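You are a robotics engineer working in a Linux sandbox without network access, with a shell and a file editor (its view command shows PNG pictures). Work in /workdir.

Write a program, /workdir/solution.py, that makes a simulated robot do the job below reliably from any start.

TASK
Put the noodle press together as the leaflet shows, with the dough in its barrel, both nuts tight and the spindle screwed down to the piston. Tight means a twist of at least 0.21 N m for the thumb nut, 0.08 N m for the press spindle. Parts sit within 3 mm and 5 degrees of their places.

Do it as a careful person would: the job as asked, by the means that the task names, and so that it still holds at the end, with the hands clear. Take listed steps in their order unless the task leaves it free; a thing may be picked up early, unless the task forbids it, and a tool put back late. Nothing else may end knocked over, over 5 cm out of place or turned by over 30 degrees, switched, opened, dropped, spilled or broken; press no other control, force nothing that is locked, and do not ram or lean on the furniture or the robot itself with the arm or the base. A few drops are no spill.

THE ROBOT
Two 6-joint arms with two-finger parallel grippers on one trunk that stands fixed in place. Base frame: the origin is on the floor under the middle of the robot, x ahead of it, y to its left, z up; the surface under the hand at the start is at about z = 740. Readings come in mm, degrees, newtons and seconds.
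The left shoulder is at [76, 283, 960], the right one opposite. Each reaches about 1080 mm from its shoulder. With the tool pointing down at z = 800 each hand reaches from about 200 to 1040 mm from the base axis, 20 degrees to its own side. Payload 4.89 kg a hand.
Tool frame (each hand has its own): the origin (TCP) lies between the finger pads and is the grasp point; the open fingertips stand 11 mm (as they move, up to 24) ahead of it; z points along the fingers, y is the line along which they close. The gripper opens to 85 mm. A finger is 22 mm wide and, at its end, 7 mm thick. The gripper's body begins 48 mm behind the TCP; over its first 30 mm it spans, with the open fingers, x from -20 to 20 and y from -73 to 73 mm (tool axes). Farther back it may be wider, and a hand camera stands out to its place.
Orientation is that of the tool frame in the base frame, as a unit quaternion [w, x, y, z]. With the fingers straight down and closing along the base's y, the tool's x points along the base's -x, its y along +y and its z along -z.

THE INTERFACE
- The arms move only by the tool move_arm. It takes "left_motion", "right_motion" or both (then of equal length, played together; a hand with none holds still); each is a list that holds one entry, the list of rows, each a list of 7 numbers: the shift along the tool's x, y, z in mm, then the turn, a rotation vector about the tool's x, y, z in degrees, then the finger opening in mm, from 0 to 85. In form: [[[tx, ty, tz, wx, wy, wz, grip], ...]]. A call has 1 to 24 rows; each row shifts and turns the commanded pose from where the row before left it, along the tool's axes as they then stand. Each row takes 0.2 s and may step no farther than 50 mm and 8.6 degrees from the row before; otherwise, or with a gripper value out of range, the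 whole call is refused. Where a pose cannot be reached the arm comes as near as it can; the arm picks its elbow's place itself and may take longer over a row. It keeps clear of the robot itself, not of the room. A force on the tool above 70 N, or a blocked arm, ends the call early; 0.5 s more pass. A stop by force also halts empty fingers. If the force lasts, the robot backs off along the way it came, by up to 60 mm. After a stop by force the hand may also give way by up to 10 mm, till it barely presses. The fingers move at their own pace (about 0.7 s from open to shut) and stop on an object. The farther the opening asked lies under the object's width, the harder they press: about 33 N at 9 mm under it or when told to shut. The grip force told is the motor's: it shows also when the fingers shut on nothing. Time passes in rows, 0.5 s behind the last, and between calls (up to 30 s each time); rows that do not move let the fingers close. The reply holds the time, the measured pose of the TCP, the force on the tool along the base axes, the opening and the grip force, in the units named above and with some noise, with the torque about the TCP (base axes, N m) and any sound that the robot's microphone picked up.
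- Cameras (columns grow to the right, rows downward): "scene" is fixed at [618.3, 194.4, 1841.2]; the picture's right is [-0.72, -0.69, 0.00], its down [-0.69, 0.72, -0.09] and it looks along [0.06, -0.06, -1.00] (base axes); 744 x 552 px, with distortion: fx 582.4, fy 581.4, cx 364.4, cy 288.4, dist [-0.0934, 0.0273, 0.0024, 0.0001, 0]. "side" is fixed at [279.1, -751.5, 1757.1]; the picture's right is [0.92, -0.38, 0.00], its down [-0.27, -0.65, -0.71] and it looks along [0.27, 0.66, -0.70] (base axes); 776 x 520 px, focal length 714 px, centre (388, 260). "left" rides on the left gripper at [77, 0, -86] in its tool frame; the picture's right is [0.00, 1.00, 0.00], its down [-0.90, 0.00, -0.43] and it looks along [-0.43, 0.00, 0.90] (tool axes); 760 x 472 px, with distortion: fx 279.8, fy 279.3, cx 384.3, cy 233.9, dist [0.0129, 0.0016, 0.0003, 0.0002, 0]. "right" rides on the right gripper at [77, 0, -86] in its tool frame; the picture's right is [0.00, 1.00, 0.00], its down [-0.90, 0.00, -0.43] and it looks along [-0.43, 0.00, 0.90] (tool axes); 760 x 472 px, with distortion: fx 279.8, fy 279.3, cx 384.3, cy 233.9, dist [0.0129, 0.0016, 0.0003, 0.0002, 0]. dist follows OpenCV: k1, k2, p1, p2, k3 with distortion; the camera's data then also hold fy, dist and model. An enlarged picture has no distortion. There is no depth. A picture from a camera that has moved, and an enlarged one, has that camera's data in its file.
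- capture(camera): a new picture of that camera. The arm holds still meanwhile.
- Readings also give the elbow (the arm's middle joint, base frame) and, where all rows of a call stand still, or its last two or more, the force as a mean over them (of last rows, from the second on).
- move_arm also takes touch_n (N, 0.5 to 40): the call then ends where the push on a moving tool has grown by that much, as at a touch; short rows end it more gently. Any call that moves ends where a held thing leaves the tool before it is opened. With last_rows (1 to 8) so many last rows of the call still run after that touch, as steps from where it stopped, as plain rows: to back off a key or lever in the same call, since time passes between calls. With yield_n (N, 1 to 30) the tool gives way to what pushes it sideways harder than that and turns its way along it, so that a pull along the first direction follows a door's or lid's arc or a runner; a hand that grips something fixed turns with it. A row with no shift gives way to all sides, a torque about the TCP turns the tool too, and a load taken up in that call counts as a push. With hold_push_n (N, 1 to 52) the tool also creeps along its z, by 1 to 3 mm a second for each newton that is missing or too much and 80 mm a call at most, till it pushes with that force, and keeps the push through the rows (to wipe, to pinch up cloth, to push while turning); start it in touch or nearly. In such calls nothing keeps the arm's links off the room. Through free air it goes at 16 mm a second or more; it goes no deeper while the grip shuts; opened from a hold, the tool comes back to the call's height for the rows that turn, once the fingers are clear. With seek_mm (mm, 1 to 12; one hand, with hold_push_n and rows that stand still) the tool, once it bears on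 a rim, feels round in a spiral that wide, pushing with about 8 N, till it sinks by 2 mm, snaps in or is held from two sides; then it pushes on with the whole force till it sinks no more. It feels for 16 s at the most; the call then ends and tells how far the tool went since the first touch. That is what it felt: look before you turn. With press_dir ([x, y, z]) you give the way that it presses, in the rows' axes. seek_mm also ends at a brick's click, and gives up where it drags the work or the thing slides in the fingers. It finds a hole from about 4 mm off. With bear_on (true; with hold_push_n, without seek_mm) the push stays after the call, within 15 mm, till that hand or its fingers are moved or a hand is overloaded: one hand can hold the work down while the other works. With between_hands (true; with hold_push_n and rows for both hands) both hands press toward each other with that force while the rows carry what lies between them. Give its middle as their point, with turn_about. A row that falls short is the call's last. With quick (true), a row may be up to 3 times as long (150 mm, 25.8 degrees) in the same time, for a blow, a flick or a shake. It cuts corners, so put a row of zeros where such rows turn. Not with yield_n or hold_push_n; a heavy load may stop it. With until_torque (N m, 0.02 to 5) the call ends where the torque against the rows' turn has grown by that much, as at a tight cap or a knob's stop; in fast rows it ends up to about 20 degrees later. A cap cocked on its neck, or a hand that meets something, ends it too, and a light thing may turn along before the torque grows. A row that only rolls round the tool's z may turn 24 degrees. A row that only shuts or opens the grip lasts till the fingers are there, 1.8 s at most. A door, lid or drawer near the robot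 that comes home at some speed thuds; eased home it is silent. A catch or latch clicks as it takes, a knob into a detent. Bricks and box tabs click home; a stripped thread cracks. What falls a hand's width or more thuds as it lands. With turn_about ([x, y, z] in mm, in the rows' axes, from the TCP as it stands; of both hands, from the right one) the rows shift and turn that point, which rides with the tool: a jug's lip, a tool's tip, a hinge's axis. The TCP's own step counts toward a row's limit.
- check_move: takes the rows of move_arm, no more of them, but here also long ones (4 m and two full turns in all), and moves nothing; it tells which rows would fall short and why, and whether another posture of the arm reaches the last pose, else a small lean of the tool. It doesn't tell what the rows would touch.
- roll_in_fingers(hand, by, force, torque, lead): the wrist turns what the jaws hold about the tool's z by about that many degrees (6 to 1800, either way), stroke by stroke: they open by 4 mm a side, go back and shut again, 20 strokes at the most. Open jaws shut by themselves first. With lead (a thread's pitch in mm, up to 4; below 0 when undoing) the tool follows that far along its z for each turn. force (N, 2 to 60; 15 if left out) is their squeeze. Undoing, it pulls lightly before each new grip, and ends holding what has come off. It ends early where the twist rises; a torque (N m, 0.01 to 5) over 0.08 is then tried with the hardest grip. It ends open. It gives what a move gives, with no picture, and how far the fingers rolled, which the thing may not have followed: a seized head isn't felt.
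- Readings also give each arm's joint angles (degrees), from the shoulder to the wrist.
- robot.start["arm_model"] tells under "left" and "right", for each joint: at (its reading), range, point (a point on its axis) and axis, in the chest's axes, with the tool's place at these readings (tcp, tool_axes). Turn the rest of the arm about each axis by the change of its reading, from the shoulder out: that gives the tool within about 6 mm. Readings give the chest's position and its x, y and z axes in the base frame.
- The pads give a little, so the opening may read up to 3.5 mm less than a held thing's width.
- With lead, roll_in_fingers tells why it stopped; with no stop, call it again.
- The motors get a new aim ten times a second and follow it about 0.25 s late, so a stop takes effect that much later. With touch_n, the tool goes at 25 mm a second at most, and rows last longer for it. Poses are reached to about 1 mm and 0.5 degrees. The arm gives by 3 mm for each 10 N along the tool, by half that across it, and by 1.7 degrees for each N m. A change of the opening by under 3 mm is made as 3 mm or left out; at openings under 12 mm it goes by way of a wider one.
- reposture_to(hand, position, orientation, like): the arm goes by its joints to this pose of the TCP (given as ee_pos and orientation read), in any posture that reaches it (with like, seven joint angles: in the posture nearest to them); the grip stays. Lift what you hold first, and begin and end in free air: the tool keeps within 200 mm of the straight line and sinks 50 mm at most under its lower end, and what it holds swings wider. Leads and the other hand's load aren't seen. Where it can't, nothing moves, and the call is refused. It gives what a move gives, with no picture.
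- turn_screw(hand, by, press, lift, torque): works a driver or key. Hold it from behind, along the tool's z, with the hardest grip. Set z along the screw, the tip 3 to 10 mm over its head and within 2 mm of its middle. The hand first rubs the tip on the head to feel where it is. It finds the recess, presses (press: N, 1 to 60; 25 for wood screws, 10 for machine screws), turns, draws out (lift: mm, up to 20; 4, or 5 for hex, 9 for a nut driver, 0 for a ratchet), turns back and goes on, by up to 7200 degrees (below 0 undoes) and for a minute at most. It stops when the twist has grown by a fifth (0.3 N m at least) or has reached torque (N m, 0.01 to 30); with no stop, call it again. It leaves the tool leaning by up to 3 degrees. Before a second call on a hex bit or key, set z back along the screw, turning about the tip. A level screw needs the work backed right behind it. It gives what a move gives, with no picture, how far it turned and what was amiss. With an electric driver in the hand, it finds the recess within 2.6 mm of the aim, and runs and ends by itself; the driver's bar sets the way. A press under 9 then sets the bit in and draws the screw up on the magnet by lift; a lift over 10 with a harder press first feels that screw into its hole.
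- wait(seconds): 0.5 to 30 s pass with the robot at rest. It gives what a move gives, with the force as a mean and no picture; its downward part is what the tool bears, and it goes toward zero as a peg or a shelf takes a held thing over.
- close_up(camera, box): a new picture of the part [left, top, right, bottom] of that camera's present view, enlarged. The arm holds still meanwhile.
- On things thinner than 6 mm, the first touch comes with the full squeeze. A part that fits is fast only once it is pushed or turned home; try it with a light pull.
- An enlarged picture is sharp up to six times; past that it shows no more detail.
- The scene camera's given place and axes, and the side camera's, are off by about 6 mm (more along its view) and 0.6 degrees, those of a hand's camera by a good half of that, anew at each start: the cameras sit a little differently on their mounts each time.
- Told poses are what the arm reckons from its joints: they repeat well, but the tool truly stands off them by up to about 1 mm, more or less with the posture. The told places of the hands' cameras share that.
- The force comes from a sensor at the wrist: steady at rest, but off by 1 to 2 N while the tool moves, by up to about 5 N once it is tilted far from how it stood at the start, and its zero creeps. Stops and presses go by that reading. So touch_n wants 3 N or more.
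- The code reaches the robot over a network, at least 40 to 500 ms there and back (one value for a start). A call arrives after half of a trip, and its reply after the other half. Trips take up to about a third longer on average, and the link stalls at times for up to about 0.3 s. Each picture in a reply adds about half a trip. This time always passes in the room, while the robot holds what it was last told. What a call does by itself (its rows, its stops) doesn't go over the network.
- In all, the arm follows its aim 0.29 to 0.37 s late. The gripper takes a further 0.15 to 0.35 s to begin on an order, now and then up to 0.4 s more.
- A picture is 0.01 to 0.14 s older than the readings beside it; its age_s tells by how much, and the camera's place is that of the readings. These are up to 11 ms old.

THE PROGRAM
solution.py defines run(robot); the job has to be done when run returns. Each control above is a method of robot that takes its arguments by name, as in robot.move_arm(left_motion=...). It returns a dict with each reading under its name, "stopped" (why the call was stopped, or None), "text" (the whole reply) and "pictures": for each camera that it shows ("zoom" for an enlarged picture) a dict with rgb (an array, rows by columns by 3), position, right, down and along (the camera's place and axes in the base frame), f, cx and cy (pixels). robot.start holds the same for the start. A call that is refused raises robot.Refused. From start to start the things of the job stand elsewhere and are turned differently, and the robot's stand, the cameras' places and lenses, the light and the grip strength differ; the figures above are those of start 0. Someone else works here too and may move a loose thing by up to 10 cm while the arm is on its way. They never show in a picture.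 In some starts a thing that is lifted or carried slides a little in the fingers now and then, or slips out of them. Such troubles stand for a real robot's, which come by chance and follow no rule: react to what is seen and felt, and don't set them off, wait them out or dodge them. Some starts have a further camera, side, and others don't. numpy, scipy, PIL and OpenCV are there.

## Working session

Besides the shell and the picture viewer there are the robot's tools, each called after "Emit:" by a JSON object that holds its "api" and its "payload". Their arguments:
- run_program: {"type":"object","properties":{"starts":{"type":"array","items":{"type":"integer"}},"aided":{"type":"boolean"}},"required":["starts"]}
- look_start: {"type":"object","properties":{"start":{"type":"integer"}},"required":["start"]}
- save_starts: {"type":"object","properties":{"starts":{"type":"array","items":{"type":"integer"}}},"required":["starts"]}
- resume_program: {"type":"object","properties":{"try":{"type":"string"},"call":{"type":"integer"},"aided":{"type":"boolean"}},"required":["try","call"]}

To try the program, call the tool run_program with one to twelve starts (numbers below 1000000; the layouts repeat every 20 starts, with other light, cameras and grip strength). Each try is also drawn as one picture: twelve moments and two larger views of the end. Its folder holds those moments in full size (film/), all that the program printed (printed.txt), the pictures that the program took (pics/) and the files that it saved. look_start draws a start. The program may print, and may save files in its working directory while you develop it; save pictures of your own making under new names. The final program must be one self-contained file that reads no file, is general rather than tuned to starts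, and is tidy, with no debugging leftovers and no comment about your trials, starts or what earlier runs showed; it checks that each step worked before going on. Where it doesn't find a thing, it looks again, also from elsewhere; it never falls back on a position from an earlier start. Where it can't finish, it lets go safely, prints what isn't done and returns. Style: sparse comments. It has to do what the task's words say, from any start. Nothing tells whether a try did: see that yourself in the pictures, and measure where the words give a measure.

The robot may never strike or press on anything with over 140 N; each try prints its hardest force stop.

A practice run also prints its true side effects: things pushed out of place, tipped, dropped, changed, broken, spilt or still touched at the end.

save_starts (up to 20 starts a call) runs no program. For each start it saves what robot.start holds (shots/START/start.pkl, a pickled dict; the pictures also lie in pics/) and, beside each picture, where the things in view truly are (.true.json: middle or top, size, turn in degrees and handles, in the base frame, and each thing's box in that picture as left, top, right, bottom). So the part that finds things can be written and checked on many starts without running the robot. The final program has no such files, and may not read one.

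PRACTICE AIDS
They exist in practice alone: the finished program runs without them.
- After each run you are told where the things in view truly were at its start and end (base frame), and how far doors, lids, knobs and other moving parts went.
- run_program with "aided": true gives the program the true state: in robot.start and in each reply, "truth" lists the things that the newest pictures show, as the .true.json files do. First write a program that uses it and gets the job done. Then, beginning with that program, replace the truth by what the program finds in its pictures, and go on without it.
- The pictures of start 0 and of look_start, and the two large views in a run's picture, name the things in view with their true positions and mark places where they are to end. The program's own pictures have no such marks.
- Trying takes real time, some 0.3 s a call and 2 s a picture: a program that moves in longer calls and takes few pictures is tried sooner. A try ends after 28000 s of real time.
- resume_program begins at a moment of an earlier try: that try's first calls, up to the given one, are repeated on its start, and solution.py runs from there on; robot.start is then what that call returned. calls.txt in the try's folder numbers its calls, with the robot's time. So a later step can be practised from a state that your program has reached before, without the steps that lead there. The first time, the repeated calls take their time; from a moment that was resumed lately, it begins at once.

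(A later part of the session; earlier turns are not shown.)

```bash
cd /workdir; cat src/40_vision.py src/60_world.py
```

```text
# ---------------------------------------------------------------- pictures

def smooth(image, sigma):
    if sigma < 4:
        return cv2.GaussianBlur(image, (0, 0), sigma)
    return cv2.pyrUp(smooth(cv2.pyrDown(image), 0.47 * sigma), dstsize=image.shape[1::-1])


def sample(image, uv):
    return cv2.remap(image, uv.astype(np.float32), None, cv2.INTER_LINEAR)


def tones(rgb):
    """Redness, blueness and brightness, all as logarithms."""
    log = np.log(smooth(rgb.astype(np.float32), 1.2) + 6)
    return cv2.transform(log, np.array([[1, -1, 0], [0, -1, 1], [1 / 3, 1 / 3, 1 / 3]]))


def commonest(samples):
    tone = np.median(samples, axis=0)
    for reach in (0.2, 0.1, 0.06):
        miss = norm(samples[:, :2] - tone[:2], axis=1)
        tone = np.median(samples[miss <= max(reach, miss.min())], axis=0)
    return tone


# Redness and blueness against the table with their tolerances, and whether the paint is bright or dark.
PAINT_TONES = {"table": (0, 0, 0.09, 0.09, 0), "red": (1.0, -0.23, 0.45, 0.25, 0), "brass": (0.45, -1.15, 0.3, 0.5, 0),
               "wood": (0.39, -0.49, 0.1, 0.12, 0), "green": (-0.12, -0.41, 0.15, 0.17, 0),
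               "dough": (0.27, -0.39, 0.1, 0.1, 1), "light": (0.19, -0.2, 0.11, 0.11, 1),
               "black": (0.16, -0.15, 0.1, 0.1, -1), "steel": (0.17, -0.17, 0.12, 0.12, 1)}


def likeness(tone, paint):
    red, blue, red_range, blue_range, bright = PAINT_TONES[paint]
    miss = ((tone[..., 0] - red) / red_range) ** 2 + ((tone[..., 1] - blue) / blue_range) ** 2
    return np.clip(1 + 2.2 * bright * (tone[..., 2] - 0.15), 0, 1) / (1 + miss ** 3)


def edge_field(rgb):
    """Thin edges as vectors at twice the angle of their normal, longer for clearer ones."""
    image = np.sqrt(smooth(rgb.astype(np.float32), 1.1) + 6) * 100
    dx, dy = cv2.Sobel(image, -1, 1, 0), cv2.Sobel(image, -1, 0, 1)
    field = np.dstack([(dx * dx - dy * dy).sum(2), 2 * (dx * dy).sum(2)])
    strength = np.hypot(field[..., 0], field[..., 1])
    faint = 10 * np.percentile(strength[strength > 0][::7], 40) + 80 ** 2
    thin = cv2.Canny(dx.astype(np.int16), dy.astype(np.int16), 10, 10, L2gradient=True) > 0
    return field * (thin / (strength + np.float32(faint)))[..., None]


class View:
    """A pinhole camera. One that rides on a hand knows the tool's pose and opening, for the fingers hide things."""

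    def __init__(self, pose, lens, size, gripper=None):
        self.pose, self.lens, self.size, self.gripper = pose, lens, np.array(size), gripper

    def project(self, X):
        local = apply(inv(self.pose), X) @ self.lens.T
        return local[..., :2] / np.maximum(local[..., 2:], 1)

    def scale(self, point):
        return self.lens[0, 0] / max(apply(inv(self.pose), point)[2], 30)

    def shows(self, X, others=()):
        uv, eye = self.project(X), self.pose[:3, 3]
        shown = (uv > 2).all(1) & (uv < self.size - 3).all(1)
        if self.gripper:
            tool, opening = self.gripper
            local, ray = apply(inv(tool), X)[:, None], unit((eye - X) @ tool[:3, :3])[:, None]
            for mirror in ([1, 1, 1], [1, -1, 1]):
                first, last = box_span(*(c[:-1] for c in gripper_boxes(opening)), local * mirror, ray * mirror)
                shown &= (last < first).all(1)
        for other in others:
            back = inv(other.pose)
            shown[shown] = ~other.shape.hides(apply(back, X[shown]), apply(back, eye))
        return shown

    def template(self, things, step, others=()):
        """The edges and the skin of these things that should be in sight."""
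        eye, edges, skins = self.pose[:3, 3], [], []
        for thing in things:
            near, rest = apply(inv(thing.pose), eye), [t for t in (*things, *others) if t is not thing]
            outline, skin = (moved(thing.pose, rows)
                             for rows in (thing.shape.outline(near, step), thing.shape.face(near, 90)))
            # Steel that mirrors the table has no colour of its own.
            ray = unit(eye - skin[:, :3])
            skyward = 2 * (ray * skin[:, 3:6]).sum(1) * skin[:, 5] > ray[:, 2]
            skin = skin[skyward | (skin[:, 6] != PAINTS.index("steel"))]
            edges.append(outline[self.shows(outline[:, :3], rest)])
            skins.append(skin[self.shows(skin[:, :3], rest)])
        return np.vstack(edges).astype(np.float32), np.vstack(skins).astype(np.float32)


class Picture(View):
    def __init__(self, rgb, pose, lens, gripper=None):
        super().__init__(pose, lens, rgb.shape[1::-1], gripper)
        self.rgb, self.tones, self.table_tone = rgb, tones(rgb), None
        self.layers, self.explained, self.backdrop = {}, {}, np.empty((0, 3))

    def layer(self, name, blur=0.0):
        """The edge field or the likeness to a paint, blurred by about so many pixels."""
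        blur = blur and 2 ** (round(2 * np.log2(max(blur, 1.0))) / 2)
        if (name, blur) not in self.layers:
            if not blur:
                image = edge_field(self.rgb) if name == "edges" else likeness(self.tones - self.table_tone, name)
            else:
                image = smooth(self.layer(name), blur)
                if name == "edges":
                    image /= np.maximum(np.hypot(image[..., :1], image[..., 1:]), 0.4 / blur)
            self.layers[name, blur] = image
        return self.layers[name, blur]

    def cover(self, points, radius):
        mask, points = np.zeros(self.rgb.shape[:2], np.uint8), points[self.shows(points)]
        if len(points):
            u, v = self.project(points).round().astype(int).T
            mask[v, u] = 1
            mask = cv2.dilate(mask, np.ones([2 * int(radius * self.scale(points.mean(0))) + 1] * 2))
        return mask

    def discount(self, things):
        """Keeps the paint of known things, and of the backdrop, from counting for another one."""
        self.explained = dict.fromkeys(PAINTS, self.cover(self.backdrop, 9))
        for thing in things:
            mask, paints = self.cover(thing.points, 2.5), {solid.paint for solid in thing.shape.solids}
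            for paint in paints | ({"light", "steel"} if paints & {"light", "steel"} else set()):
                self.explained[paint] = mask | self.explained[paint]

    def rate(self, template, poses, blur):
        """How well edges and paints agree when the template is seen at these poses; blur is in mm."""
        edges, skin = template
        if len(edges) < 8:
            return np.zeros((2, len(poses)))
        blur *= self.lens[0, 0] / max(apply(poses[0], edges[:, :3].mean(0))[2], 30)
        poses = (self.lens @ poses[:, :3]).astype(np.float32)

        def seen(rows):
            X = poses[..., :3] @ rows[:, :3].T + poses[..., 3:]
            return (X[:, :2] / np.maximum(X[:, 2:], 1)).transpose(0, 2, 1)

        uv, along = seen(edges), poses[..., :3] @ edges[:, 3:6].T
        tx, ty = along[:, 0] - uv[..., 0] * along[:, 2], along[:, 1] - uv[..., 1] * along[:, 2]
        field, length = sample(self.layer("edges", blur), uv), np.sqrt(tx * tx + ty * ty + 1e-9)
        outline = ((field[..., 0] * (ty * ty - tx * tx) - field[..., 1] * 2 * tx * ty) / length).sum(1) / length.sum(1)
        colour = outline.copy()
        for index in set(skin[:, 6]):
            paint, uv = PAINTS[int(index)], seen(skin[skin[:, 6] == index])
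            fresh = 1 - 0.9 * sample(self.explained[paint], uv) if paint in self.explained else 1
            colour += (sample(self.layer(paint, blur), uv) * fresh).sum(1)
        return np.array([outline, colour / (len(skin) + 1)])


def developed(reply):
    shot, = reply["pictures"].values()
    lens = np.array([[shot["f"], 0, shot["cx"]], [0, shot.get("fy", shot["f"]), shot["cy"]], [0, 0, 1]])
    rgb = np.asarray(shot["rgb"], np.uint8)
    if shot.get("dist") is not None:
        rgb = cv2.undistort(rgb, lens, np.array(shot["dist"], float))
    pose = shift(*shot["position"])
    pose[:3, :3] = Rotation.from_matrix(np.array([shot["right"], shot["down"], shot["along"]]).T).as_matrix()
    return Picture(rgb, pose, lens)


# ---------------------------------------------------------------- fitting shapes to pictures

def nudges(steps):
    T = np.tile(np.eye(4), (len(steps), 1, 1))
    T[:, :3, :3] = Rotation.from_rotvec(steps[:, 3:], degrees=True).as_matrix()
    T[:, :3, 3] = steps[:, :3]
    return T


def climb(stage, size, coarsest, finest, rounds=4, crowd=160):
    """Maximises by sampling, from coarse to fine. stage(x, blur) gives the function to raise near x."""
    x, scatter = np.zeros(size), np.eye(size)
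    weights = np.log(crowd // 10 + 0.5) - np.log(np.arange(crowd // 10) + 1)
    weights /= weights.sum()
    for blur in np.geomspace(coarsest, finest, int(np.log2(coarsest / finest) + 2)):
        worth = stage(x, blur)
        for _ in range(rounds):
            steps = DICE.standard_normal((crowd, size)) @ np.linalg.cholesky(scatter).T
            best = steps[np.argsort(0.003 * ((x + steps) ** 2).sum(1) - worth(x + steps))[:len(weights)]]
            x = x + weights @ best
            scatter = 0.35 * scatter + 0.65 * (best.T * weights) @ best
    return x


Fit = namedtuple("Fit", "score pose worst")


def fittest(fits):
    return max(fits, key=lambda found: found.score)


def fit(things, pictures, leeway, others=(), axes=np.eye(4), finest=0.25):
    """Moves the things as one to agree with the pictures, and gives the pose of the first.

    leeway tells how far they may be off along and about the axes.
    """
    pivot, leeway, size = at(axes, things[0].middle), np.array(leeway, float), things[0].shape.radius
    free = np.diag(leeway)[leeway > 0]

    def moves(x):
        return pivot @ nudges(x @ free) @ inv(pivot)

    def judge(x, blur):
        move = moves(x[None])[0]
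        ghosts = [Thing(thing.kind, move @ thing.pose) for thing in things]
        templates = [p.template(ghosts, round(max(size / 25, blur, 1)), others) for p in pictures]
        shares = np.array([len(edges) + 1e-6 for edges, _ in templates])
        return shares / shares.sum(), lambda x: np.array(
            [p.rate(t, inv(p.pose) @ moves(x) @ inv(move), blur) for p, t in zip(pictures, templates)])

    def stage(x, blur):
        shares, rate = judge(x, blur)
        return lambda x: np.einsum("p,k,pkn->n", shares, [1, min(blur / 2, 1)], rate(x))

    coarsest = max(leeway[:3].max() / 2, np.radians(leeway[3:].max()) * size * 0.3, 2 * finest)
    x = climb(stage, len(free), coarsest, finest, rounds=len(free))
    shares, rate = judge(x, 0.6)
    scores = np.sqrt(rate(x[None])[..., 0].clip(0).prod(1))
    return Fit(shares @ scores, moves(x[None])[0] @ things[0].pose, scores[shares > 0.4 * shares.max()].min())


def refit(thing, pictures, leeway, others, axes=np.eye(4)):
    rough = fit([thing], pictures, leeway, others, axes, finest=0.6)
    return fit([Thing(thing.kind, rough.pose)], pictures, np.minimum(leeway, 1), others, axes)


def separation(thing, others):
    """The gap to the nearest of the others, below zero where they overlap."""
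    return min((a.shape.distance(apply(inv(a.pose), b.points[::3])).min()
                for other in others if norm(other.middle - thing.middle) < thing.shape.radius + other.shape.radius
                for a, b in ((thing, other), (other, thing))), default=FAR)


def resting(kind, attitude, spot):
    """The pose in that attitude with the middle over the spot and the lowest point at its height."""
    T = at(attitude, 0) @ shift(*-SHAPES[kind].middle)
    return shift(*spot) @ shift(z=-apply(T, SHAPES[kind].points)[:, 2].min()) @ T


def guesses(kind, attitude, picture, spots, step):
    """Batches of poses near the spots with a rough rating for each."""
    shape, scale = SHAPES[kind], picture.scale(np.median(spots, axis=0))
    spots = np.unique(np.c_[np.round(spots[:, :2] / step) * step, spots[:, 2]], axis=0)
    uv = picture.project(spots + Thing(kind, resting(kind, attitude, np.zeros(3))).middle)
    u, v = uv.clip(0, picture.size - 1).astype(int).T
    for paint in {solid.paint for solid in shape.solids}:
        fresh = picture.layer(paint) * (1 - picture.explained[paint])
        uv[cv2.blur(fresh, [int(2 * min(shape.radius, 28) * scale) + 1] * 2)[v, u] > 0.06, 0] = np.nan
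    spots = spots[np.isnan(uv[:, 0])]
    cells = np.unique((spots[:, :2] * 5 * scale / picture.lens[0, 0]).round(), axis=0, return_inverse=True)[1]
    period = SPIN.get(kind, 0) if abs(attitude[2, 2]) > 0.999 else 360
    for cell, yaw in itertools.product(set(cells), spread(0, period, np.degrees(1.6 * step / shape.radius))):
        near = spots[cells == cell]
        ghost = Thing(kind, resting(kind, turn(z=yaw) @ attitude, near.mean(0)))
        moves = nudges(np.c_[near - near.mean(0), 0 * near])
        template = picture.template([ghost], 1.5 * step)
        yield moves @ ghost.pose, picture.rate(template, inv(picture.pose) @ moves, step / 2).clip(0).prod(0)


def sightings(kind, attitudes, picture, spots, others, count=4):
    """The best fits of a kind of thing that rests near one of the spots, on the table or on the others."""
    shape = SHAPES[kind]
    step = round(max(4, min(shape.radius / 11, np.median(shape.high - shape.low) / 3)))
    leeway = np.array([step / 2, step / 2, 0, 0, 0, 5])
    picture.discount(others)
    batches = [batch for attitude in attitudes if len(spots)
               for batch in guesses(kind, attitude, picture, spots, step)]
    fits = []
    if batches:
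        poses, ratings = map(np.concatenate, zip(*batches))
        middles, least = poses[:, :3, :3] @ shape.middle + poses[:, :3, 3], max(0.02, 0.4 * ratings.max())
        axis = poses[:, :3, 2]
        while len(fits) < count and ratings.max() > least:
            k = ratings.argmax()
            ratings[(norm(middles - middles[k], axis=1) < max(15, shape.radius / 3)) & (axis @ axis[k] > 0.8)] = 0
            ghost, rise = Thing(kind, fit([Thing(kind, poses[k])], [picture], leeway, finest=1.0).pose), 0
            while rise < 220 and separation(ghost, others) < -2:
                ghost.place(shift(*2 * unit(picture.pose[:3, 3] - ghost.middle)) @ ghost.pose)
                rise += 2
            found = fit([ghost], [picture], leeway / 2, others, finest=0.6)
            trust = (1 if rise < 22 else 0.85) * picture.shows(ghost.points[::9]).mean()
            fits.append(found._replace(score=found.score * trust))
    picture.explained = {}
    return sorted(fits, key=lambda found: -found.score)


# ---------------------------------------------------------------- what is where

CERTAIN, PLAIN, CONVINCING, DOUBTFUL = 0.8, 0.5, 0.42, 0.28
GRID = 4.0
SEARCH_ORDER = ["foot", "holder", "rest", "saucer", "plate", "bar", "dish", "die", "dough", "column", "spindle",
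                "tube", "barrel", "piston", "nut"]


def disc(diameter):
    return cv2.getStructuringElement(cv2.MORPH_ELLIPSE, [int(diameter / GRID) | 1] * 2)


def warped(picture, view):
    H = view.lens @ (inv(view.pose) @ picture.pose)[:3, :3] @ np.linalg.inv(picture.lens)
    image = cv2.warpPerspective(cv2.cvtColor(picture.rgb, cv2.COLOR_RGB2RGBA), H, view.size)
    return image[..., :3].copy(), image[..., 3] == 255


def plan_view(eye, corners, scale):
    """A camera at the eye that looks straight down and just takes in the corners."""
    low, high = corners.min(0) - [30, 30, 0], corners.max(0)
    f = scale * (eye[2] - low[2])
    lens = np.array([[f, 0, scale * (high[1] - eye[1])], [0, f, scale * (high[0] - eye[0])], [0, 0, 1]])
    return View(at(DOWN @ turn(z=-90), eye), lens, (scale * (high - low)[1::-1]).astype(int))


class World:
    def __init__(self, link, hands):
        self.link, self.hands, self.height, self.scene_error = link, hands, 740.0, np.eye(4)
        kinds = [step.kind for step in STEPS] + ["foot", "holder", "rest", "saucer"]
        self.things = [Thing(kind) for kind in sorted(kinds, key=SEARCH_ORDER.index)]
        self.foot, self.holder = self.things[:2]
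        self.corners, self.spots, self.clutter, self.walls = None, None, np.empty((0, 3)), []

    def standing(self, *skipped):
        return [thing for thing in self.things if thing.pose is not None and thing not in skipped]

    def press(self):
        return [self.foot] + [thing for thing in self.things if thing.step]

    def partner(self, hand):
        return self.hands[hand is self.hands[0]]

    def goal(self, step):
        return self.foot.pose @ shift(step.along, 0, step.height)

    def perches(self, thing):
        """The spots on the table and on the level faces of the other things."""
        skins = [moved(other.pose, other.shape.skin) for other in self.standing(thing)]
        return np.vstack([self.spots] + [skin[skin[:, 5] > 0.95, :3].round() for skin in skins])

    def free_spots(self, thing):
        """A few roomy spots on the table within easy reach, the best first."""
        spots = self.spots[::11]
        cloud = np.vstack([other.points[::15] for other in self.standing(thing)] + [self.clutter[::5]])
        rim = [cv2.pointPolygonTest(np.float32(self.corners[:, :2]), spot[:2], True) for spot in spots]
        room = np.minimum(cKDTree(cloud[:, :2]).query(spots[:, :2])[0], rim) - thing.shape.radius
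        merit = room.clip(max=70) - 0.12 * norm(spots[:, :2] - [560, 0], axis=1) - 1000 * (room < 10)
        for _ in range(3):
            yield spots[merit.argmax()]
            merit[norm(spots - spots[merit.argmax()], axis=1) < 120] -= 100

    def overhead(self):
        """A sharp picture of the whole table, pieced together from close-ups of the scene camera."""
        wide = developed(self.link.call("capture", camera="scene"))
        grid = np.dstack([*np.mgrid[200:1400:GRID, -900:900:GRID], np.full((300, 450), self.height)])
        wide.table_tone = commonest(sample(wide.tones, wide.project(grid[75:160, 150:320])).reshape(-1, 3))
        if self.corners is None:
            bare = cv2.morphologyEx(np.uint8(sample(wide.layer("table"), wide.project(grid)) > 0.5),
                                    cv2.MORPH_OPEN, disc(30))
            rim = max(cv2.findContours(bare, cv2.RETR_EXTERNAL, cv2.CHAIN_APPROX_NONE)[0], key=cv2.contourArea)
            self.corners = grid[0, 0] + lifted(cv2.boxPoints(cv2.minAreaRect(rim))[:, ::-1] * GRID, 0)
        corners = apply(inv(self.scene_error), self.corners)
        view = plan_view(wide.pose[:3, 3], corners, 1.3)
        rough = warped(wide, view)[0]
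        rgb = rough.copy()
        uv = wide.project(corners).clip(0, wide.size)
        cuts = np.linspace(uv.min(0), uv.max(0), 4)
        for i, j in itertools.product(range(3), repeat=2):
            low, high = cuts[[i, j], [0, 1]], cuts[[i + 1, j + 1], [0, 1]]
            tile, inside = warped(self.link.close_up("scene", wide.size, low - 5, high + 5), view)
            if inside.any():
                gain = np.median((rough[inside][::40] + 1.0) / (tile[inside][::40] + 1.0))
                rgb[inside] = (tile[inside] * gain.clip(0.5, 2)).clip(0, 255)
        picture = Picture(rgb, self.scene_error @ view.pose, view.lens)
        picture.table_tone = commonest(picture.tones[::8, ::8].reshape(-1, 3))
        self.map_room(picture, grid)
        return picture

    def map_room(self, picture, grid):
        """Finds the free part of the table, the bulky things on it and the walls beyond its far and left edges."""
        table = np.zeros(grid.shape[:2], np.uint8)
        cv2.fillPoly(table, [np.int32((self.corners - grid[0, 0])[:, 1::-1] / GRID)], 1)
        covered = np.uint8(sample(picture.layer("table", 2), picture.project(grid)) < 0.4)
        bulky = cv2.morphologyEx(covered, cv2.MORPH_OPEN, disc(160))
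        self.spots = grid[cv2.erode(np.uint8(table > cv2.erode(bulky, disc(60))), disc(24)) > 0]
        for _ in range(8):
            bulky = cv2.dilate(bulky, None) & cv2.morphologyEx(covered, cv2.MORPH_OPEN, np.ones((17, 17)))
        bulky &= cv2.erode(table, disc(60))
        # One picture tells no heights, so a bulky thing is taken to rise steeply from its rim.
        tops = (1.5 * GRID * cv2.distanceTransform(bulky | 1 - cv2.erode(table, disc(60)), cv2.DIST_L2, 5)).clip(70, 290)
        cells = bulky[::2, ::2] > 0
        self.clutter = grid[::2, ::2][cells] + tops[::2, ::2][cells, None] * UP
        picture.backdrop = grid[bulky > 0]
        self.recentre(np.eye(4))

    def recentre(self, error):
        """Corrects all that the scene camera has told."""
        self.scene_error = error @ self.scene_error
        self.corners, self.spots, self.clutter = (apply(error, X) for X in (self.corners, self.spots, self.clutter))
        for thing in self.standing():
            thing.place(error @ thing.pose)
        normals = unit(self.corners - np.roll(self.corners, 1, axis=0))
        self.walls = [(n, (self.corners @ n).max() + 5) for n in normals[normals[:, :2].argmax(0)]]

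    def find(self, thing, picture):
        """Looks for a thing all over a picture. One that has strayed may lie any way up, and on top of others."""
        kind, others, attitudes, fits = thing.kind, self.standing(thing), ATTITUDES[thing.kind], []
        spots = self.perches(thing) if thing.strayed else self.spots
        spots = spots[picture.shows(spots)]
        if picture.gripper:
            spots = spots[norm(spots - picture.pose[:3, 3], axis=1) < 480]
            picture.backdrop = np.vstack(np.linspace(self.clutter, lifted(self.clutter[:, :2], self.height), 6))
        if kind == "column" and self.holder.pose is not None:
            ghosts = [Thing(kind, self.holder.pose @ shift(x, 0, 8)) for x in HOLDER_SOCKETS]
            fits = [fit([ghost], [picture], [1, 1, 0, 0.5, 0.5, 1], others, finest=0.6) for ghost in ghosts
                    if all(norm(ghost.middle - other.middle) > 20 for other in others)]
        for group in ([[attitude] for attitude in attitudes] if thing.strayed else [attitudes[:1], attitudes[1:]]):
            if thing.strayed or not any(found.score > (CONVINCING if kind == "column" else 0.66) for found in fits):
                fits += sightings(kind, group, picture, spots, others)

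        def merit(found):
            middle = apply(found.pose, thing.shape.middle)
            return found.score - 0.15 * sum(norm(middle - decoy) < 25 for decoy in thing.decoys)

        best = max(fits, key=merit, default=None)
        least = 0.22 if kind == "rest" else CONVINCING
        thing.place(best.pose if best and merit(best) > least else None)
        thing.strayed |= thing.pose is None

    def refresh(self, picture, things):
        """Follows the things that are in sight, and looks about for those that are not where they were."""
        for thing in things:
            others = self.standing(thing)
            if thing.pose is not None and visibility(picture, thing, others) > 0.4:
                found = fit([thing], [picture], [8, 8, 0, 0, 0, 2], others, finest=0.6)
                thing.place(found.pose if found.score > CONVINCING else None)
                thing.strayed |= thing.pose is None
        for thing in things:
            if thing.pose is None:
                self.find(thing, picture)

    def measure(self, thing, pictures):
        """Finds just how a thing lies. It counts as level unless a slant fits clearly better."""
        kind, others = thing.kind, self.standing(thing)

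        def judged(found, doubt):
            ghost = Thing(kind, found.pose)
            hover = min(ghost.points[:, 2].min() - self.height, separation(ghost, others))
            return found._replace(score=found.score - doubt - 0.015 * np.clip(abs(hover) - 2.5, 0, 10))

        def settled(pose, slant):
            level = refit(Thing(kind, pose), pictures, [5, 5, 2, 0, 0, 3], others)
            slanted = refit(Thing(kind, level.pose), pictures, [4, 4, 5, slant, slant, slant / 2], others)
            return [judged(level, 0), judged(slanted, 0.03)]

        fits = settled(thing.pose, 7)
        if fittest(fits).score < CERTAIN:
            spots = self.perches(thing)
            spots = spots[norm(spots[:, :2] - thing.middle[:2], axis=1) < 25 + thing.shape.radius / 2]
            for picture in pictures:
                for found in sightings(kind, ATTITUDES[kind], picture, spots, others, count=5)[:3]:
                    fits += settled(found.pose, 12)
            for _ in range(2):
                fits += settled(fittest(fits).pose, 12)[1:]
        found = fittest(fits)
        if found.score < PLAIN or found.worst < DOUBTFUL:
            thing.decoys.append(thing.middle)
            thing.lose()
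            raise Setback("it is not where it seemed to be")
        thing.place(found.pose)

    def loose(self):
        return [thing for thing in self.things[1:] if not thing.step
                and not any(hand.load and hand.load.thing is thing for hand in self.hands)]

    def snap(self, hand, points=None, margin=0.0):
        picture = hand.snap(points, margin)
        spots = self.spots[::7][picture.shows(self.spots[::7])]
        spots = spots[::len(spots) // 300 + 1]
        spots = spots[picture.shows(spots, self.standing())]
        if len(spots) > 40:
            tone = commonest(sample(picture.tones, picture.project(spots)[None])[0])
            if hand.table_tone is None or norm((tone - hand.table_tone)[:2]) < 0.12:
                hand.table_tone = tone
        picture.table_tone = hand.table_tone
        return picture

    def watch(self, hand, thing):
        """Pictures of a thing at the press from both hands, each set right by how the press appears in it."""
        press = self.press()
        points = np.vstack([part.points for part in (thing, *press)])
        pictures = [self.snap(camera, points, 8) for camera in (hand, self.partner(hand))]
        for picture, leeway in zip(pictures, (1, 2)):
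            picture.gripper = pictures[0].gripper
            found = fit(press, [picture], [leeway, leeway, leeway / 2, 0, 0, 0], [thing])
            if found.score < DOUBTFUL:
                raise Setback("the press is not where it was")
            picture.pose = self.foot.pose @ inv(found.pose) @ picture.pose
        return pictures

    def gaps(self, hand, tool, opening, skipped=None):
        """How far the gripper and the arm are from each obstacle, in mm."""
        q = posture(hand.side, tool, slack=6)
        if q is None:
            return np.array([-FAR])
        centres, radii = link_balls(hand.side, q)
        other = self.partner(hand)
        planes = [(-UP, -self.height), *self.walls]
        gaps = [limit - gripper_reach(tool, opening, n) for n, limit in planes]
        arm = [limit - (centres @ n + radii)[LINK_BALLS[:, 4] > 0].max() for n, limit in planes]
        ours, theirs = bulk(hand.side, tool), bulk(other.side, other.pose)
        arm.append((cdist(ours[:, :3], theirs[:, :3]) - ours[:, 3:] - theirs[:, 3]).min())
        arm.append(gripper_gap(tool, opening, centres[LINK_BALLS[:, 4] < 2], 60))
        arm.append(box_gap(*BODY, ours[12:, :3], ours[12:, 3]))
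        middle = apply(tool, [0, 0, -60])
        clouds = [thing.points for thing in self.standing(skipped)
                  if norm(thing.middle - middle) < thing.shape.radius + 400]
        for cloud in clouds + [self.clutter[norm(self.clutter - middle, axis=1) < 400]]:
            if len(cloud):
                if norm(cloud[::5] - middle, axis=1).min() < 160:
                    gaps.append(gripper_gap(tool, opening, cloud))
                low = centres[:, 2] - radii < cloud[:, 2].max() + FAR
                arm.append((cdist(centres[low], cloud[::3]) - radii[low, None]).min(initial=FAR))
        return np.array(gaps + [2 * min(arm) - 15])

    def load_gap(self, shape, pose):
        clouds = [thing.points for thing in self.standing()] + [self.clutter]
        return min(apply(pose, shape.points)[:, 2].min() - self.height,
                   box_gap(shape.low[None], shape.high[None], apply(inv(pose), np.vstack(clouds)[::2])))


def bulk(side, tool):
    """Balls round a whole arm and its gripper."""
    return np.vstack([np.column_stack(link_balls(side, posture(side, tool, slack=360))),
                      [*apply(tool, [15, 0, -65]), 105]])


def visibility(view, thing, others):
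    face = apply(thing.pose, thing.shape.face(apply(inv(thing.pose), view.pose[:3, 3]), 60)[:, :3])
    return view.shows(face, others).sum() / max(len(face), 1)
```

```bash
cd /workdir; cat src/70_plan.py src/80_job.py
```

```text
# ---------------------------------------------------------------- planning

CLEAR, APPROACH, LIFT, CRUISE = 18.0, 60.0, 45.0, 115.0


def raised(T, by):
    return shift(z=by) @ T


def backed(tool, by=APPROACH):
    return tool @ shift(z=-by)


def parking(side):
    return at(DOWN, (220, -300 * INWARD[side], 1060))


def post(world, side):
    """Where an idle hand waits, out of the other's way and with its camera on the press."""
    outward = -INWARD[side]
    wrist = np.array([350, outward * np.clip(outward * world.foot.middle[1] + 400, 330, 470), 1290])
    return shift(*wrist) @ turn(z=heading(world.foot.middle - wrist)) @ turn(y=-38) @ DOWN @ shift(z=TOOL_LENGTH)


def leg(side, A, B):
    """Poses from A to B, one a row, that start and end gently and turn the wrist the way its joints allow."""
    a, b = posture(side, A, slack=360), posture(side, B, slack=360)

    def pose(share):
        return at(joint_frames(side, a + share * (b - a))[-1], A[:3, 3] + share * (B - A)[:3, 3])

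    turning = 8 * max(norm(rotvec(inv(pose(k / 8)) @ pose((k + 1) / 8))) for k in range(8))
    rows = np.arange(int(max(norm((B - A)[:3, 3]) / 40, turning / 8)) + 3)
    pace = np.minimum(rows, rows[::-1]).clip(0, 2) + 1
    return [pose(share) for share in np.cumsum(pace) / pace.sum()] if apart(A, B) + abs((B - A)[2, 3]) > 0.5 else []


def apart(A, B):
    return norm((A - B)[:2, 3]) + 1.5 * norm(rotvec(inv(A) @ B))


def route(world, hand, goal):
    """A free way to the goal: up, across as low as is safe, and down."""
    start, side, load = hand.pose, hand.side, hand.load

    def room(tool):
        return np.array([world.gaps(hand, tool, hand.span).min(),
                         world.load_gap(load.thing.shape, tool @ inv(load.grip)) if load else FAR])

    def free(tool):
        need = np.min([gap - 1.5 + 0.1 * apart(tool, end) for end, gap in ends], axis=0)
        return (room(tool) >= need.clip(-14, CLEAR)).all()

    def aloft(tool, level):
        lowest = -gripper_reach(tool, hand.span, -UP)
        if load:
            lowest = min(lowest, apply(tool @ inv(load.grip), load.thing.shape.points)[:, 2].min())
        tool = raised(tool, max(0, world.height + level - lowest))
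        inward = unit(arm_base(side) - tool[:3, 3]) * [1, 1, 0]
        nearer = (shift(*way * inward) @ tool for way in range(0, 150, 15))
        return next((T for T in nearer if posture(side, T, slack=3) is not None), tool)

    ends = [(end, room(end).clip(max=CLEAR - 6)) for end in (start, goal)]
    levels = ([0] if apart(start, goal) < 200 else []) + list(CRUISE + np.arange(0, 240, 30))
    for hub, level in itertools.product([None, (520, -250 * INWARD[side], 1120)], levels):
        up, over = aloft(start, level), aloft(goal, level)
        stops = [start, up, *([at(up, hub), at(over, hub)] if hub else []), over, goal]
        if all(map(free, stops[1:])):
            poses = [pose for A, B in itertools.pairwise(stops) for pose in leg(side, A, B)]
            if all(map(free, poses)) and all(free(between(A, B, 0.5)) for A, B in itertools.pairwise(poses)):
                return poses
    raise Setback(f"the {side} hand has no free way")


def viewpoint(world, hand, thing, like, eyes=()):
    """A pose, not far from the given one, that shows the thing from another side than the eyes do."""
    rays = [apply(turn(z=around) @ turn(y=slant), UP) for around in range(0, 360, 30) for slant in (15, 30, 45)]
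    rays = [ray for ray in rays if all(ray @ unit(eye - thing.middle) < 0.8 for eye in eyes)]
    options, others = [], world.standing(thing)
    for attitude in (at(like, 0), *(turn(z=yaw) @ DOWN for yaw in range(0, 360, 60))):
        for ray, farther in itertools.product(rays, (0, 60, 140)):
            eye = thing.middle + ray * (165 + 0.7 * thing.shape.radius + farther)
            tool = at(attitude, eye - (attitude @ hand.mount)[:3, 3])
            options.append((effort(hand.side, like, tool) + norm(rotvec(inv(like) @ tool)) / 40 + farther / 100, tool))
    best = (np.inf, None)
    for cost, tool in sorted(options, key=lambda option: option[0]):
        if cost < best[0] and world.gaps(hand, tool, hand.span).min() > CLEAR + 4:
            cost += 8 * (1 - visibility(hand.view(tool), thing, others))
            best = min(best, (cost, tool), key=lambda option: option[0])
    if best[1] is None:
        raise Setback(f"the {hand.side} hand cannot get a view of the {thing.kind}")
    return best[1]


def grip_of(hold, yaw=0, tilt=0):
    return turn(z=yaw) @ hold.frame @ turn(y=tilt) @ DOWN @ shift(z=hold.depth - fingertip(hold.width))


def spins(kind, pose):
    return [pose @ turn(z=yaw) for yaw in range(0, 360, SPIN.get(kind, 15))]


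Plan = namedtuple("Plan", "cost hand tool grip width opening goal release final", defaults=[None] * 7 + [True])


class Planner:
    """Chooses the hand and the grip that take a thing to a goal."""

    def __init__(self, world, thing, hands, whim=0.0):
        self.world, self.thing, self.hands, self.stances = world, thing, hands, {}
        self.ways = sorted(((hold.cost + abs(abs(tilt) - hold.tilts[0]) / 20 + whim * DICE.random(), hold, tilt)
                            for hold in HOLDS[thing.kind] for tilt in {s * t for t in hold.tilts for s in (1, -1)}),
                           key=lambda way: way[0])

    def stance(self, hand, tool, width, rise):
        """The cost of gripping or letting go at this pose, and the opening for it."""
        key = (hand.side, width, rise, *tool.round(2).flat)
        if key not in self.stances:
            self.stances[key] = min((extra + self.crowding(hand, tool, width + play, rise), width + play)
                                    for play, extra in ((18, 0), (9, 1.5)))
        return self.stances[key]

    def crowding(self, hand, tool, opening, rise):
        cost = 0
        for pose in (tool, raised(tool, rise), backed(tool), backed(tool, 25), raised(tool, 20)):
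            gaps = self.world.gaps(hand, pose, opening, self.thing)
            if gaps.min() < 1.5 or posture(hand.side, pose) is None:
                return np.inf
            cost = max(cost, 4 * np.exp(-gaps / 5).sum())
        return cost

    def off_table(self, tool, hold):
        """How far the tool has to stay back to spare the table, or None if the thing is then not between the pads."""
        missing = self.world.height + 1.9 + gripper_reach(tool, hold.width, -UP)
        back = np.ceil(max(missing, 0) / max(-tool[2, 2], 0.01))
        return back if back <= max(hold.depth - 2, 0) else None

    def transfer(self, pose, goals, rise):
        best, limit = Plan(np.inf), np.inf
        for (base, hold, tilt), hand in itertools.product(self.ways, self.hands):
            if base > limit:
                break
            reach = norm((pose[:3, 3] - arm_base(hand.side))[:2]) / 200
            for start, yaw in itertools.product(both_ways(self.thing.kind, pose), hold.turns):
                grip = grip_of(hold, yaw, tilt)
                back = self.off_table(start @ grip, hold)
                if back is None or gripper_gap(grip, hold.width + 9, self.thing.shape.points) < 1:
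                    continue
                grip = backed(grip, back)
                tool = start @ grip
                cost, opening = self.stance(hand, tool, hold.width, LIFT)
                cost += base + reach + back / 3 + 0.2 * effort(hand.side, hand.pose, backed(tool))
                for goal in goals:
                    if cost < best.cost and self.off_table(goal @ grip, hold) == 0:
                        more, release = self.stance(hand, goal @ grip, hold.width, rise)
                        if cost + more < best.cost:
                            more += 0.2 * effort(hand.side, tool, goal @ grip)
                        if cost + more < best.cost:
                            best = Plan(cost + more, hand, tool, grip, hold.width, opening, goal, release)
                            limit = min(limit, base + 2.1)
        return best

    def resting_places(self):
        """Poses in which the thing could be put down on the table, each with the turns that are as good."""
        kind = self.thing.kind
        for spot, attitude in itertools.product(self.world.free_spots(self.thing), RESTS.get(kind, [UPRIGHT])):
            for yaw in range(0, SPIN.get(kind, 1) if attitude is UPRIGHT else 360, 30):
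                yield spins(kind, resting(kind, turn(z=yaw) @ attitude, spot))

    def direct(self, pose, step):
        seat = raised(self.world.goal(step), step.short)
        goals = spins("nut" if step.kind in THREADS else step.kind, seat)
        return self.transfer(pose, goals, step.slide - step.short + 35)

    def plan(self, step):
        """The way to the thing's place, or else to a spot on the table from which there is one."""
        plan = self.direct(self.thing.pose, step)
        if plan.hand:
            return plan
        for places in self.resting_places():
            plan = self.transfer(self.thing.pose, places, LIFT)
            if plan.hand and self.direct(plan.goal, step).hand:
                return plan._replace(final=False)
        raise Setback("no grip on it is free")

    def way_down(self):
        """A place on the table for the thing as it is held, and the opening with which to let go."""
        hand, = self.hands
        _, grip, width = hand.load
        for height, places in itertools.product((0, 4, 15), self.resting_places()):
            options = [(*self.stance(hand, raised(place, height) @ grip, width, LIFT), k) for k, place in enumerate(places)]
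            cost, opening, k = min(options)
            if cost < np.inf:
                return raised(places[k], height), opening
        raise Setback("there is no room to put it down")


# ---------------------------------------------------------------- the job

class Job:
    def __init__(self, robot):
        link = Link(robot)
        self.hands = [Hand(link, side) for side in INWARD]
        self.world = World(link, self.hands)
        self.done, self.doubted, self.calibrated = [], set(), False

    def carry_out(self):
        setbacks = 0
        while len(self.done) < len(STEPS):
            step = STEPS[len(self.done)]
            try:
                if setbacks or not self.calibrated:
                    self.survey()
                self.advance(step, whim=setbacks)
                self.done.append(step)
                self.doubted.clear()
                setbacks = 0
            except Setback as setback:
                print(f"{step.kind}: {setback}")
                setbacks += 1
                if setbacks == 8:
                    break

    def advance(self, step, whim):
        world = self.world
        for _ in range(3):
            if not any(thing.step == step for thing in world.things):
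                plan = self.fetch(step, whim)
                if plan.final:
                    self.insert(plan, step)
                else:
                    self.put_down(plan.hand, plan.goal, plan.release)
                self.travel(plan.hand, post(world, plan.hand.side))
        thing = next((thing for thing in world.things if thing.step == step), None)
        if not thing:
            raise Setback("no grip leads to its place")
        if step.kind in THREADS:
            self.tighten(thing)

    def travel(self, hand, goal):
        hand.follow(route(self.world, hand, goal))
        hand.check_load()
        if norm((hand.pose - goal)[:3, 3]) > 8 or norm(rotvec(inv(hand.pose) @ goal)) > 4:
            raise Setback(f"the {hand.side} hand did not get through")

    def nearest(self, point):
        return min(self.hands, key=lambda hand: norm(point - arm_base(hand.side)))

    def withdraw(self):
        """Puts down what the hands hold and takes them away from the table."""
        for hand in sorted(self.hands, key=lambda hand: -hand.pose[0, 3]):
            if hand.load:
                self.put_down(hand, *Planner(self.world, hand.load.thing, [hand]).way_down())
            if self.world.spots is None:
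                hand.line(raised(hand.pose, max(0, 1060 - hand.pose[2, 3])))
            self.travel(hand, parking(hand.side))

    def survey(self):
        world = self.world
        self.withdraw()
        picture = world.overhead()
        world.refresh(picture, [world.foot] * (not self.calibrated) + world.loose(), 8)
        if world.foot.pose is None:
            raise Setback("the foot of the press is not in sight")
        if not self.calibrated:
            self.calibrate()
        for hand in self.hands:
            self.travel(hand, post(world, hand.side))

    def calibrate(self):
        """Finds from several views of the foot where it stands and how the cameras sit on the hands."""
        world, foot, shots = self.world, self.world.foot, []
        marks = foot.shape.points[:60]
        for k, hand in enumerate(self.hands):
            eyes = []
            for yaw in (-100, 100, 0):
                like = at(turn(z=yaw) @ DOWN, foot.middle + 150 * UP)
                self.travel(hand, viewpoint(world, hand, foot, like, eyes))
                picture = world.snap(hand, foot.points, 30)
                found = refit(foot, [picture], [15, 15, 5, 0.7, 0.7, 2], [])
                if found.score < CONVINCING:
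                    raise Setback("the foot is not where it seemed to be")
                eyes.append(picture.pose[:3, 3])
                shots.append((k, picture.gripper[0], apply(inv(picture.pose) @ found.pose, marks)))
            self.travel(hand, post(world, hand.side))

        def model(x):
            errors = x[4:].reshape(2, 9) * [3, 3, 3, 0.3, 0.3, 0.3, 0.6, 0.6, 0.6]
            return foot.pose @ shift(*x[:3] * [20, 20, 0.3]) @ turn(z=2 * x[3]), MOUNT @ nudges(errors[:, :6]), errors[:, 6:]

        def misses(x):
            pose, mounts, biases = model(x)
            return np.r_[x, np.ravel([apply(shift(*biases[k]) @ tool @ mounts[k], seen) - apply(pose, marks)
                                      for k, tool, seen in shots]) * 0.7]

        pose, mounts, biases = model(least_squares(misses, np.zeros(22)).x)
        for hand, mount, bias in zip(self.hands, mounts, biases):
            hand.mount, hand.bias = mount, bias
        world.recentre(pose @ inv(foot.pose))
        self.calibrated = True

    def choose(self, step):
        things = [thing for thing in self.world.loose() if thing.kind == step.kind]
        found = [thing for thing in things if thing.pose is not None]
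        if not found:
            raise Setback("it is nowhere to be seen")
        return min(found, key=lambda thing: norm(thing.middle - self.world.goal(step)[:3, 3]))

    def glance(self, hand, target):
        """Makes sure that the things round the target are still where they were."""
        world = self.world
        picture = world.snap(hand)
        for thing in set(world.loose()) & set(world.standing()):
            others = world.standing(thing)
            if (norm(thing.middle - target.middle) < thing.shape.radius + 130
                    and visibility(picture, thing, others) > 0.6):
                found = fit([thing], [picture], [5, 5, 0, 0, 0, 1.5], others, finest=0.6)
                if found.score > CONVINCING:
                    thing.place(found.pose)
                elif found.score < DOUBTFUL and thing not in self.doubted:
                    self.doubted.add(thing)
                    raise Setback(f"the {thing.kind} is not where it was")

    def inspect(self, hand, thing):
        pictures, like = [], at(DOWN, thing.middle + 100 * UP)
        hand.grip(85)
        for _ in range(2):
            like = viewpoint(self.world, hand, thing, like, [picture.pose[:3, 3] for picture in pictures])
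            self.travel(hand, like)
            if not pictures:
                self.glance(hand, thing)
            pictures.append(self.world.snap(hand, thing.points, 15))
        self.world.measure(thing, pictures)

    def fetch(self, step, whim):
        world, thing = self.world, self.choose(step)
        hand = self.nearest(thing.middle)
        self.inspect(hand, thing)
        plan = Planner(world, thing, [hand], whim).direct(thing.pose, step)
        if plan.cost > 16:
            self.travel(hand, post(world, hand.side))
            plan = Planner(world, thing, self.hands, whim).plan(step)
        self.pick(plan, thing)
        return plan

    def pick(self, plan, thing):
        world, hand = self.world, plan.hand
        hand.grip(plan.opening)
        self.travel(hand, backed(plan.tool))
        found = fit([thing], [world.snap(hand, thing.points, 10)], [1.2, 1.2, 0, 0, 0, 0.3], world.standing(thing))
        if found.score < CONVINCING:
            raise Setback("it is no longer where it was")
        tool = found.pose @ inv(thing.pose) @ plan.tool
        thing.place(found.pose)
        hand.line(backed(tool, APPROACH - 5))
        hand.feel(tool, 4)
        if norm((hand.pose - tool)[:3, 3]) > 3:
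            hand.line(backed(tool))
            raise Setback("the fingers met something")
        hand.aim(tool, np.zeros(3))
        hand.grip(plan.width - 5 if thing.kind == "dough" else 0)
        hand.load = Load(thing, plan.grip, plan.width)
        if not hand.holds():
            self.let_go(hand, plan.opening)
            raise Setback("the fingers missed it")
        thing.place(None)
        hand.feel(raised(tool, LIFT), 12)
        hand.check_load()
        if hand.pose[2, 3] < tool[2, 3] + LIFT - 5:
            hand.feel(tool, 12)
            self.let_go(hand, plan.opening)
            raise Setback("it caught on something")

    def let_go(self, hand, opening):
        hand.load.thing.place(hand.pose @ inv(hand.load.grip))
        hand.load = None
        hand.grip(opening)
        hand.line(backed(hand.pose), 15.0)

    def put_down(self, hand, goal, opening):
        tool = goal @ hand.load.grip
        self.travel(hand, raised(tool, LIFT))
        hand.feel(raised(tool, -1.5), 4)
        self.let_go(hand, opening)

    def line_up(self, hand, goal):
        """Sees how the thing sits in the fingers and brings it to the goal."""
        world, kind = self.world, hand.load.thing.kind
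        for _ in range(3):
            ghost, press = Thing(kind, hand.pose @ inv(hand.load.grip)), world.press()
            pictures = world.watch(hand, ghost)
            found = refit(ghost, pictures, [1.5, 0.7, 1.5, 0.7, 1.5, 0.7], press, hand.pose)
            slid = refit(ghost, pictures, [7, 1.5, 7, 2, 10, 3], press, hand.pose)
            if slid.score > found.score + 0.02:
                found = slid
            if found.score < DOUBTFUL:
                raise Setback("it has shifted in the fingers")
            hand.load = hand.load._replace(grip=inv(aligned(kind, found.pose, ghost.pose)) @ hand.pose)
            miss = norm(apply(goal, ghost.shape.points) - apply(hand.pose @ inv(hand.load.grip), ghost.shape.points), axis=1).max()
            hand.line(goal @ hand.load.grip, 10.0)
            hand.check_load()
            if miss < 4:
                return

    def insert(self, plan, step):
        hand, thing, depth = plan.hand, plan.hand.load.thing, step.slide - step.short
        above = raised(plan.goal, depth + 25)
        self.travel(hand, above @ plan.grip)
        for _ in range(4):
            self.line_up(hand, above)
            grip = hand.load.grip
            hand.aim(raised(plan.goal, depth + 5) @ grip, inv(grip)[:3, 3])
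            if self.lower(hand, (plan.goal @ grip)[2, 3], depth):
                self.let_go(hand, plan.release)
                self.confirm(hand, thing, step, step.short if step.kind in THREADS else 0)
                return
            hand.line(at(hand.pose, [*hand.pose[:2, 3], (above @ grip)[2, 3]]), 10.0)
        raise Setback("it does not go in")

    def lower(self, hand, height, depth):
        """Slides the held thing home, giving way where it rubs, and tells whether it got there."""
        for force in (5, 8, 11):
            push = hand.reading("wrist_force")
            hand.feel(raised(hand.pose, height - 1 - hand.pose[2, 3]), force)
            left = hand.pose[2, 3] - height
            if left < 2.5 or not hand.holds():
                return True
            if left > depth - 3:
                return False
            hand.line(shift(*0.25 * (hand.reading("wrist_force") - push)[:2].clip(-6, 6), 1.5) @ hand.pose)
        return left < 6

    def confirm(self, hand, thing, step, proud=0):
        """Checks that a thing that was let go sits in its place, or no more than so many mm proud of it."""
        world, goal = self.world, self.world.goal(step)
        goal = aligned("nut" if step.kind in THREADS else step.kind, goal, thing.pose)
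        thing.step = None
        pictures, press = world.watch(hand, thing), world.press()
        found = refit(Thing(thing.kind, raised(goal, proud)), pictures, [1, 1, 1.5, 0.7, 0.7, 3], press)
        stuck = refit(thing, pictures, [3, 3, 6, 4, 4, 8], press)
        if stuck.score > found.score + 0.04:
            found = stuck
        x, y, z = (inv(goal) @ found.pose)[:3, 3]
        if found.score < CONVINCING:
            thing.place(None)
            raise Setback("it is not to be seen in its place")
        if np.hypot(x, y) > 3 or not -3 < z < proud + 2.8 or lean(found.pose) > 4.5:
            thing.place(found.pose)
            raise Setback("it does not sit right")
        thing.place(aligned("nut", raised(goal, z.clip(0, proud)), found.pose) if step.kind in THREADS else goal)
        thing.step = step

    def take_hold(self, hand, thing, seat):
        """Sets the open fingers round a screwed thing with the wrist wound back, and gives the wrist's roll."""
        thread, grip = THREADS[thing.kind], grip_of(HOLDS[thing.kind][-1])
        tools = [pose @ grip for pose in spins(thing.kind, aligned("nut", seat, thing.pose))]
        tool = max((T for T in tools if posture(hand.side, T) is not None), key=lambda T: posture(hand.side, T)[5])
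        roll = posture(hand.side, tool)[5]
        if norm((hand.pose - tool)[:3, 3]) > 20:
            self.travel(hand, backed(tool))
        else:
            if thread.lift:
                hand.line(backed(hand.pose, thread.lift))
            hand.roll(posture(hand.side, hand.pose, slack=20)[5] - roll)
        if hand.pose[2, 3] > tool[2, 3] + 5 and hand.feel(tool, 5):
            hand.line(backed(tool))
            raise Setback("the fingers met something")
        hand.aim(tool, np.zeros(3))
        return roll

    def tighten(self, thing):
        thread, hold, hand = THREADS[thing.kind], HOLDS[thing.kind][-1], self.nearest(thing.middle)
        seat = raised(self.world.goal(thing.step), 2)
        free_run, snug, tight = 360 * (thing.pose[2, 3] - seat[2, 3]) / thread.pitch, False, False
        hand.grip(hold.width + 14)
        for _ in range(20):
            stroke = self.take_hold(hand, thing, seat) - thread.end
            slack = hand.twist() if snug else 0
            hand.grip(0)
            if abs(hand.width - hold.width) > 5:
                break
            if snug:
                for _ in range(16):
                    hand.roll(3, pitch=thread.pitch)
                    if tight := hand.twist() - slack > thread.twist:
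                        break
                snug = False
            else:
                hand.line(backed(hand.pose, -0.8))
                snug = hand.roll(stroke, 24.0 if free_run > stroke else 14.0, thread.pitch, until_torque=0.09)
                free_run -= stroke
            thing.place(aligned("nut", thing.pose, hand.pose @ inv(grip_of(hold))))
            if tight:
                break
            hand.grip(hold.width + 14)
        hand.grip(hold.width + 14)
        hand.line(backed(hand.pose), 15.0)
        if not tight:
            raise Setback("it does not get tight")
        self.confirm(hand, thing, thing.step)
        self.travel(hand, post(self.world, hand.side))


def run(robot):
    job = Job(robot)
    job.carry_out()
    try:
        job.withdraw()
    except Setback as setback:
        print(f"The hands could not withdraw: {setback}")
    missing = [step.kind for step in STEPS if step not in job.done]
    print("Not done: " + ", ".join(missing) if missing else "The noodle press is put together.")
```

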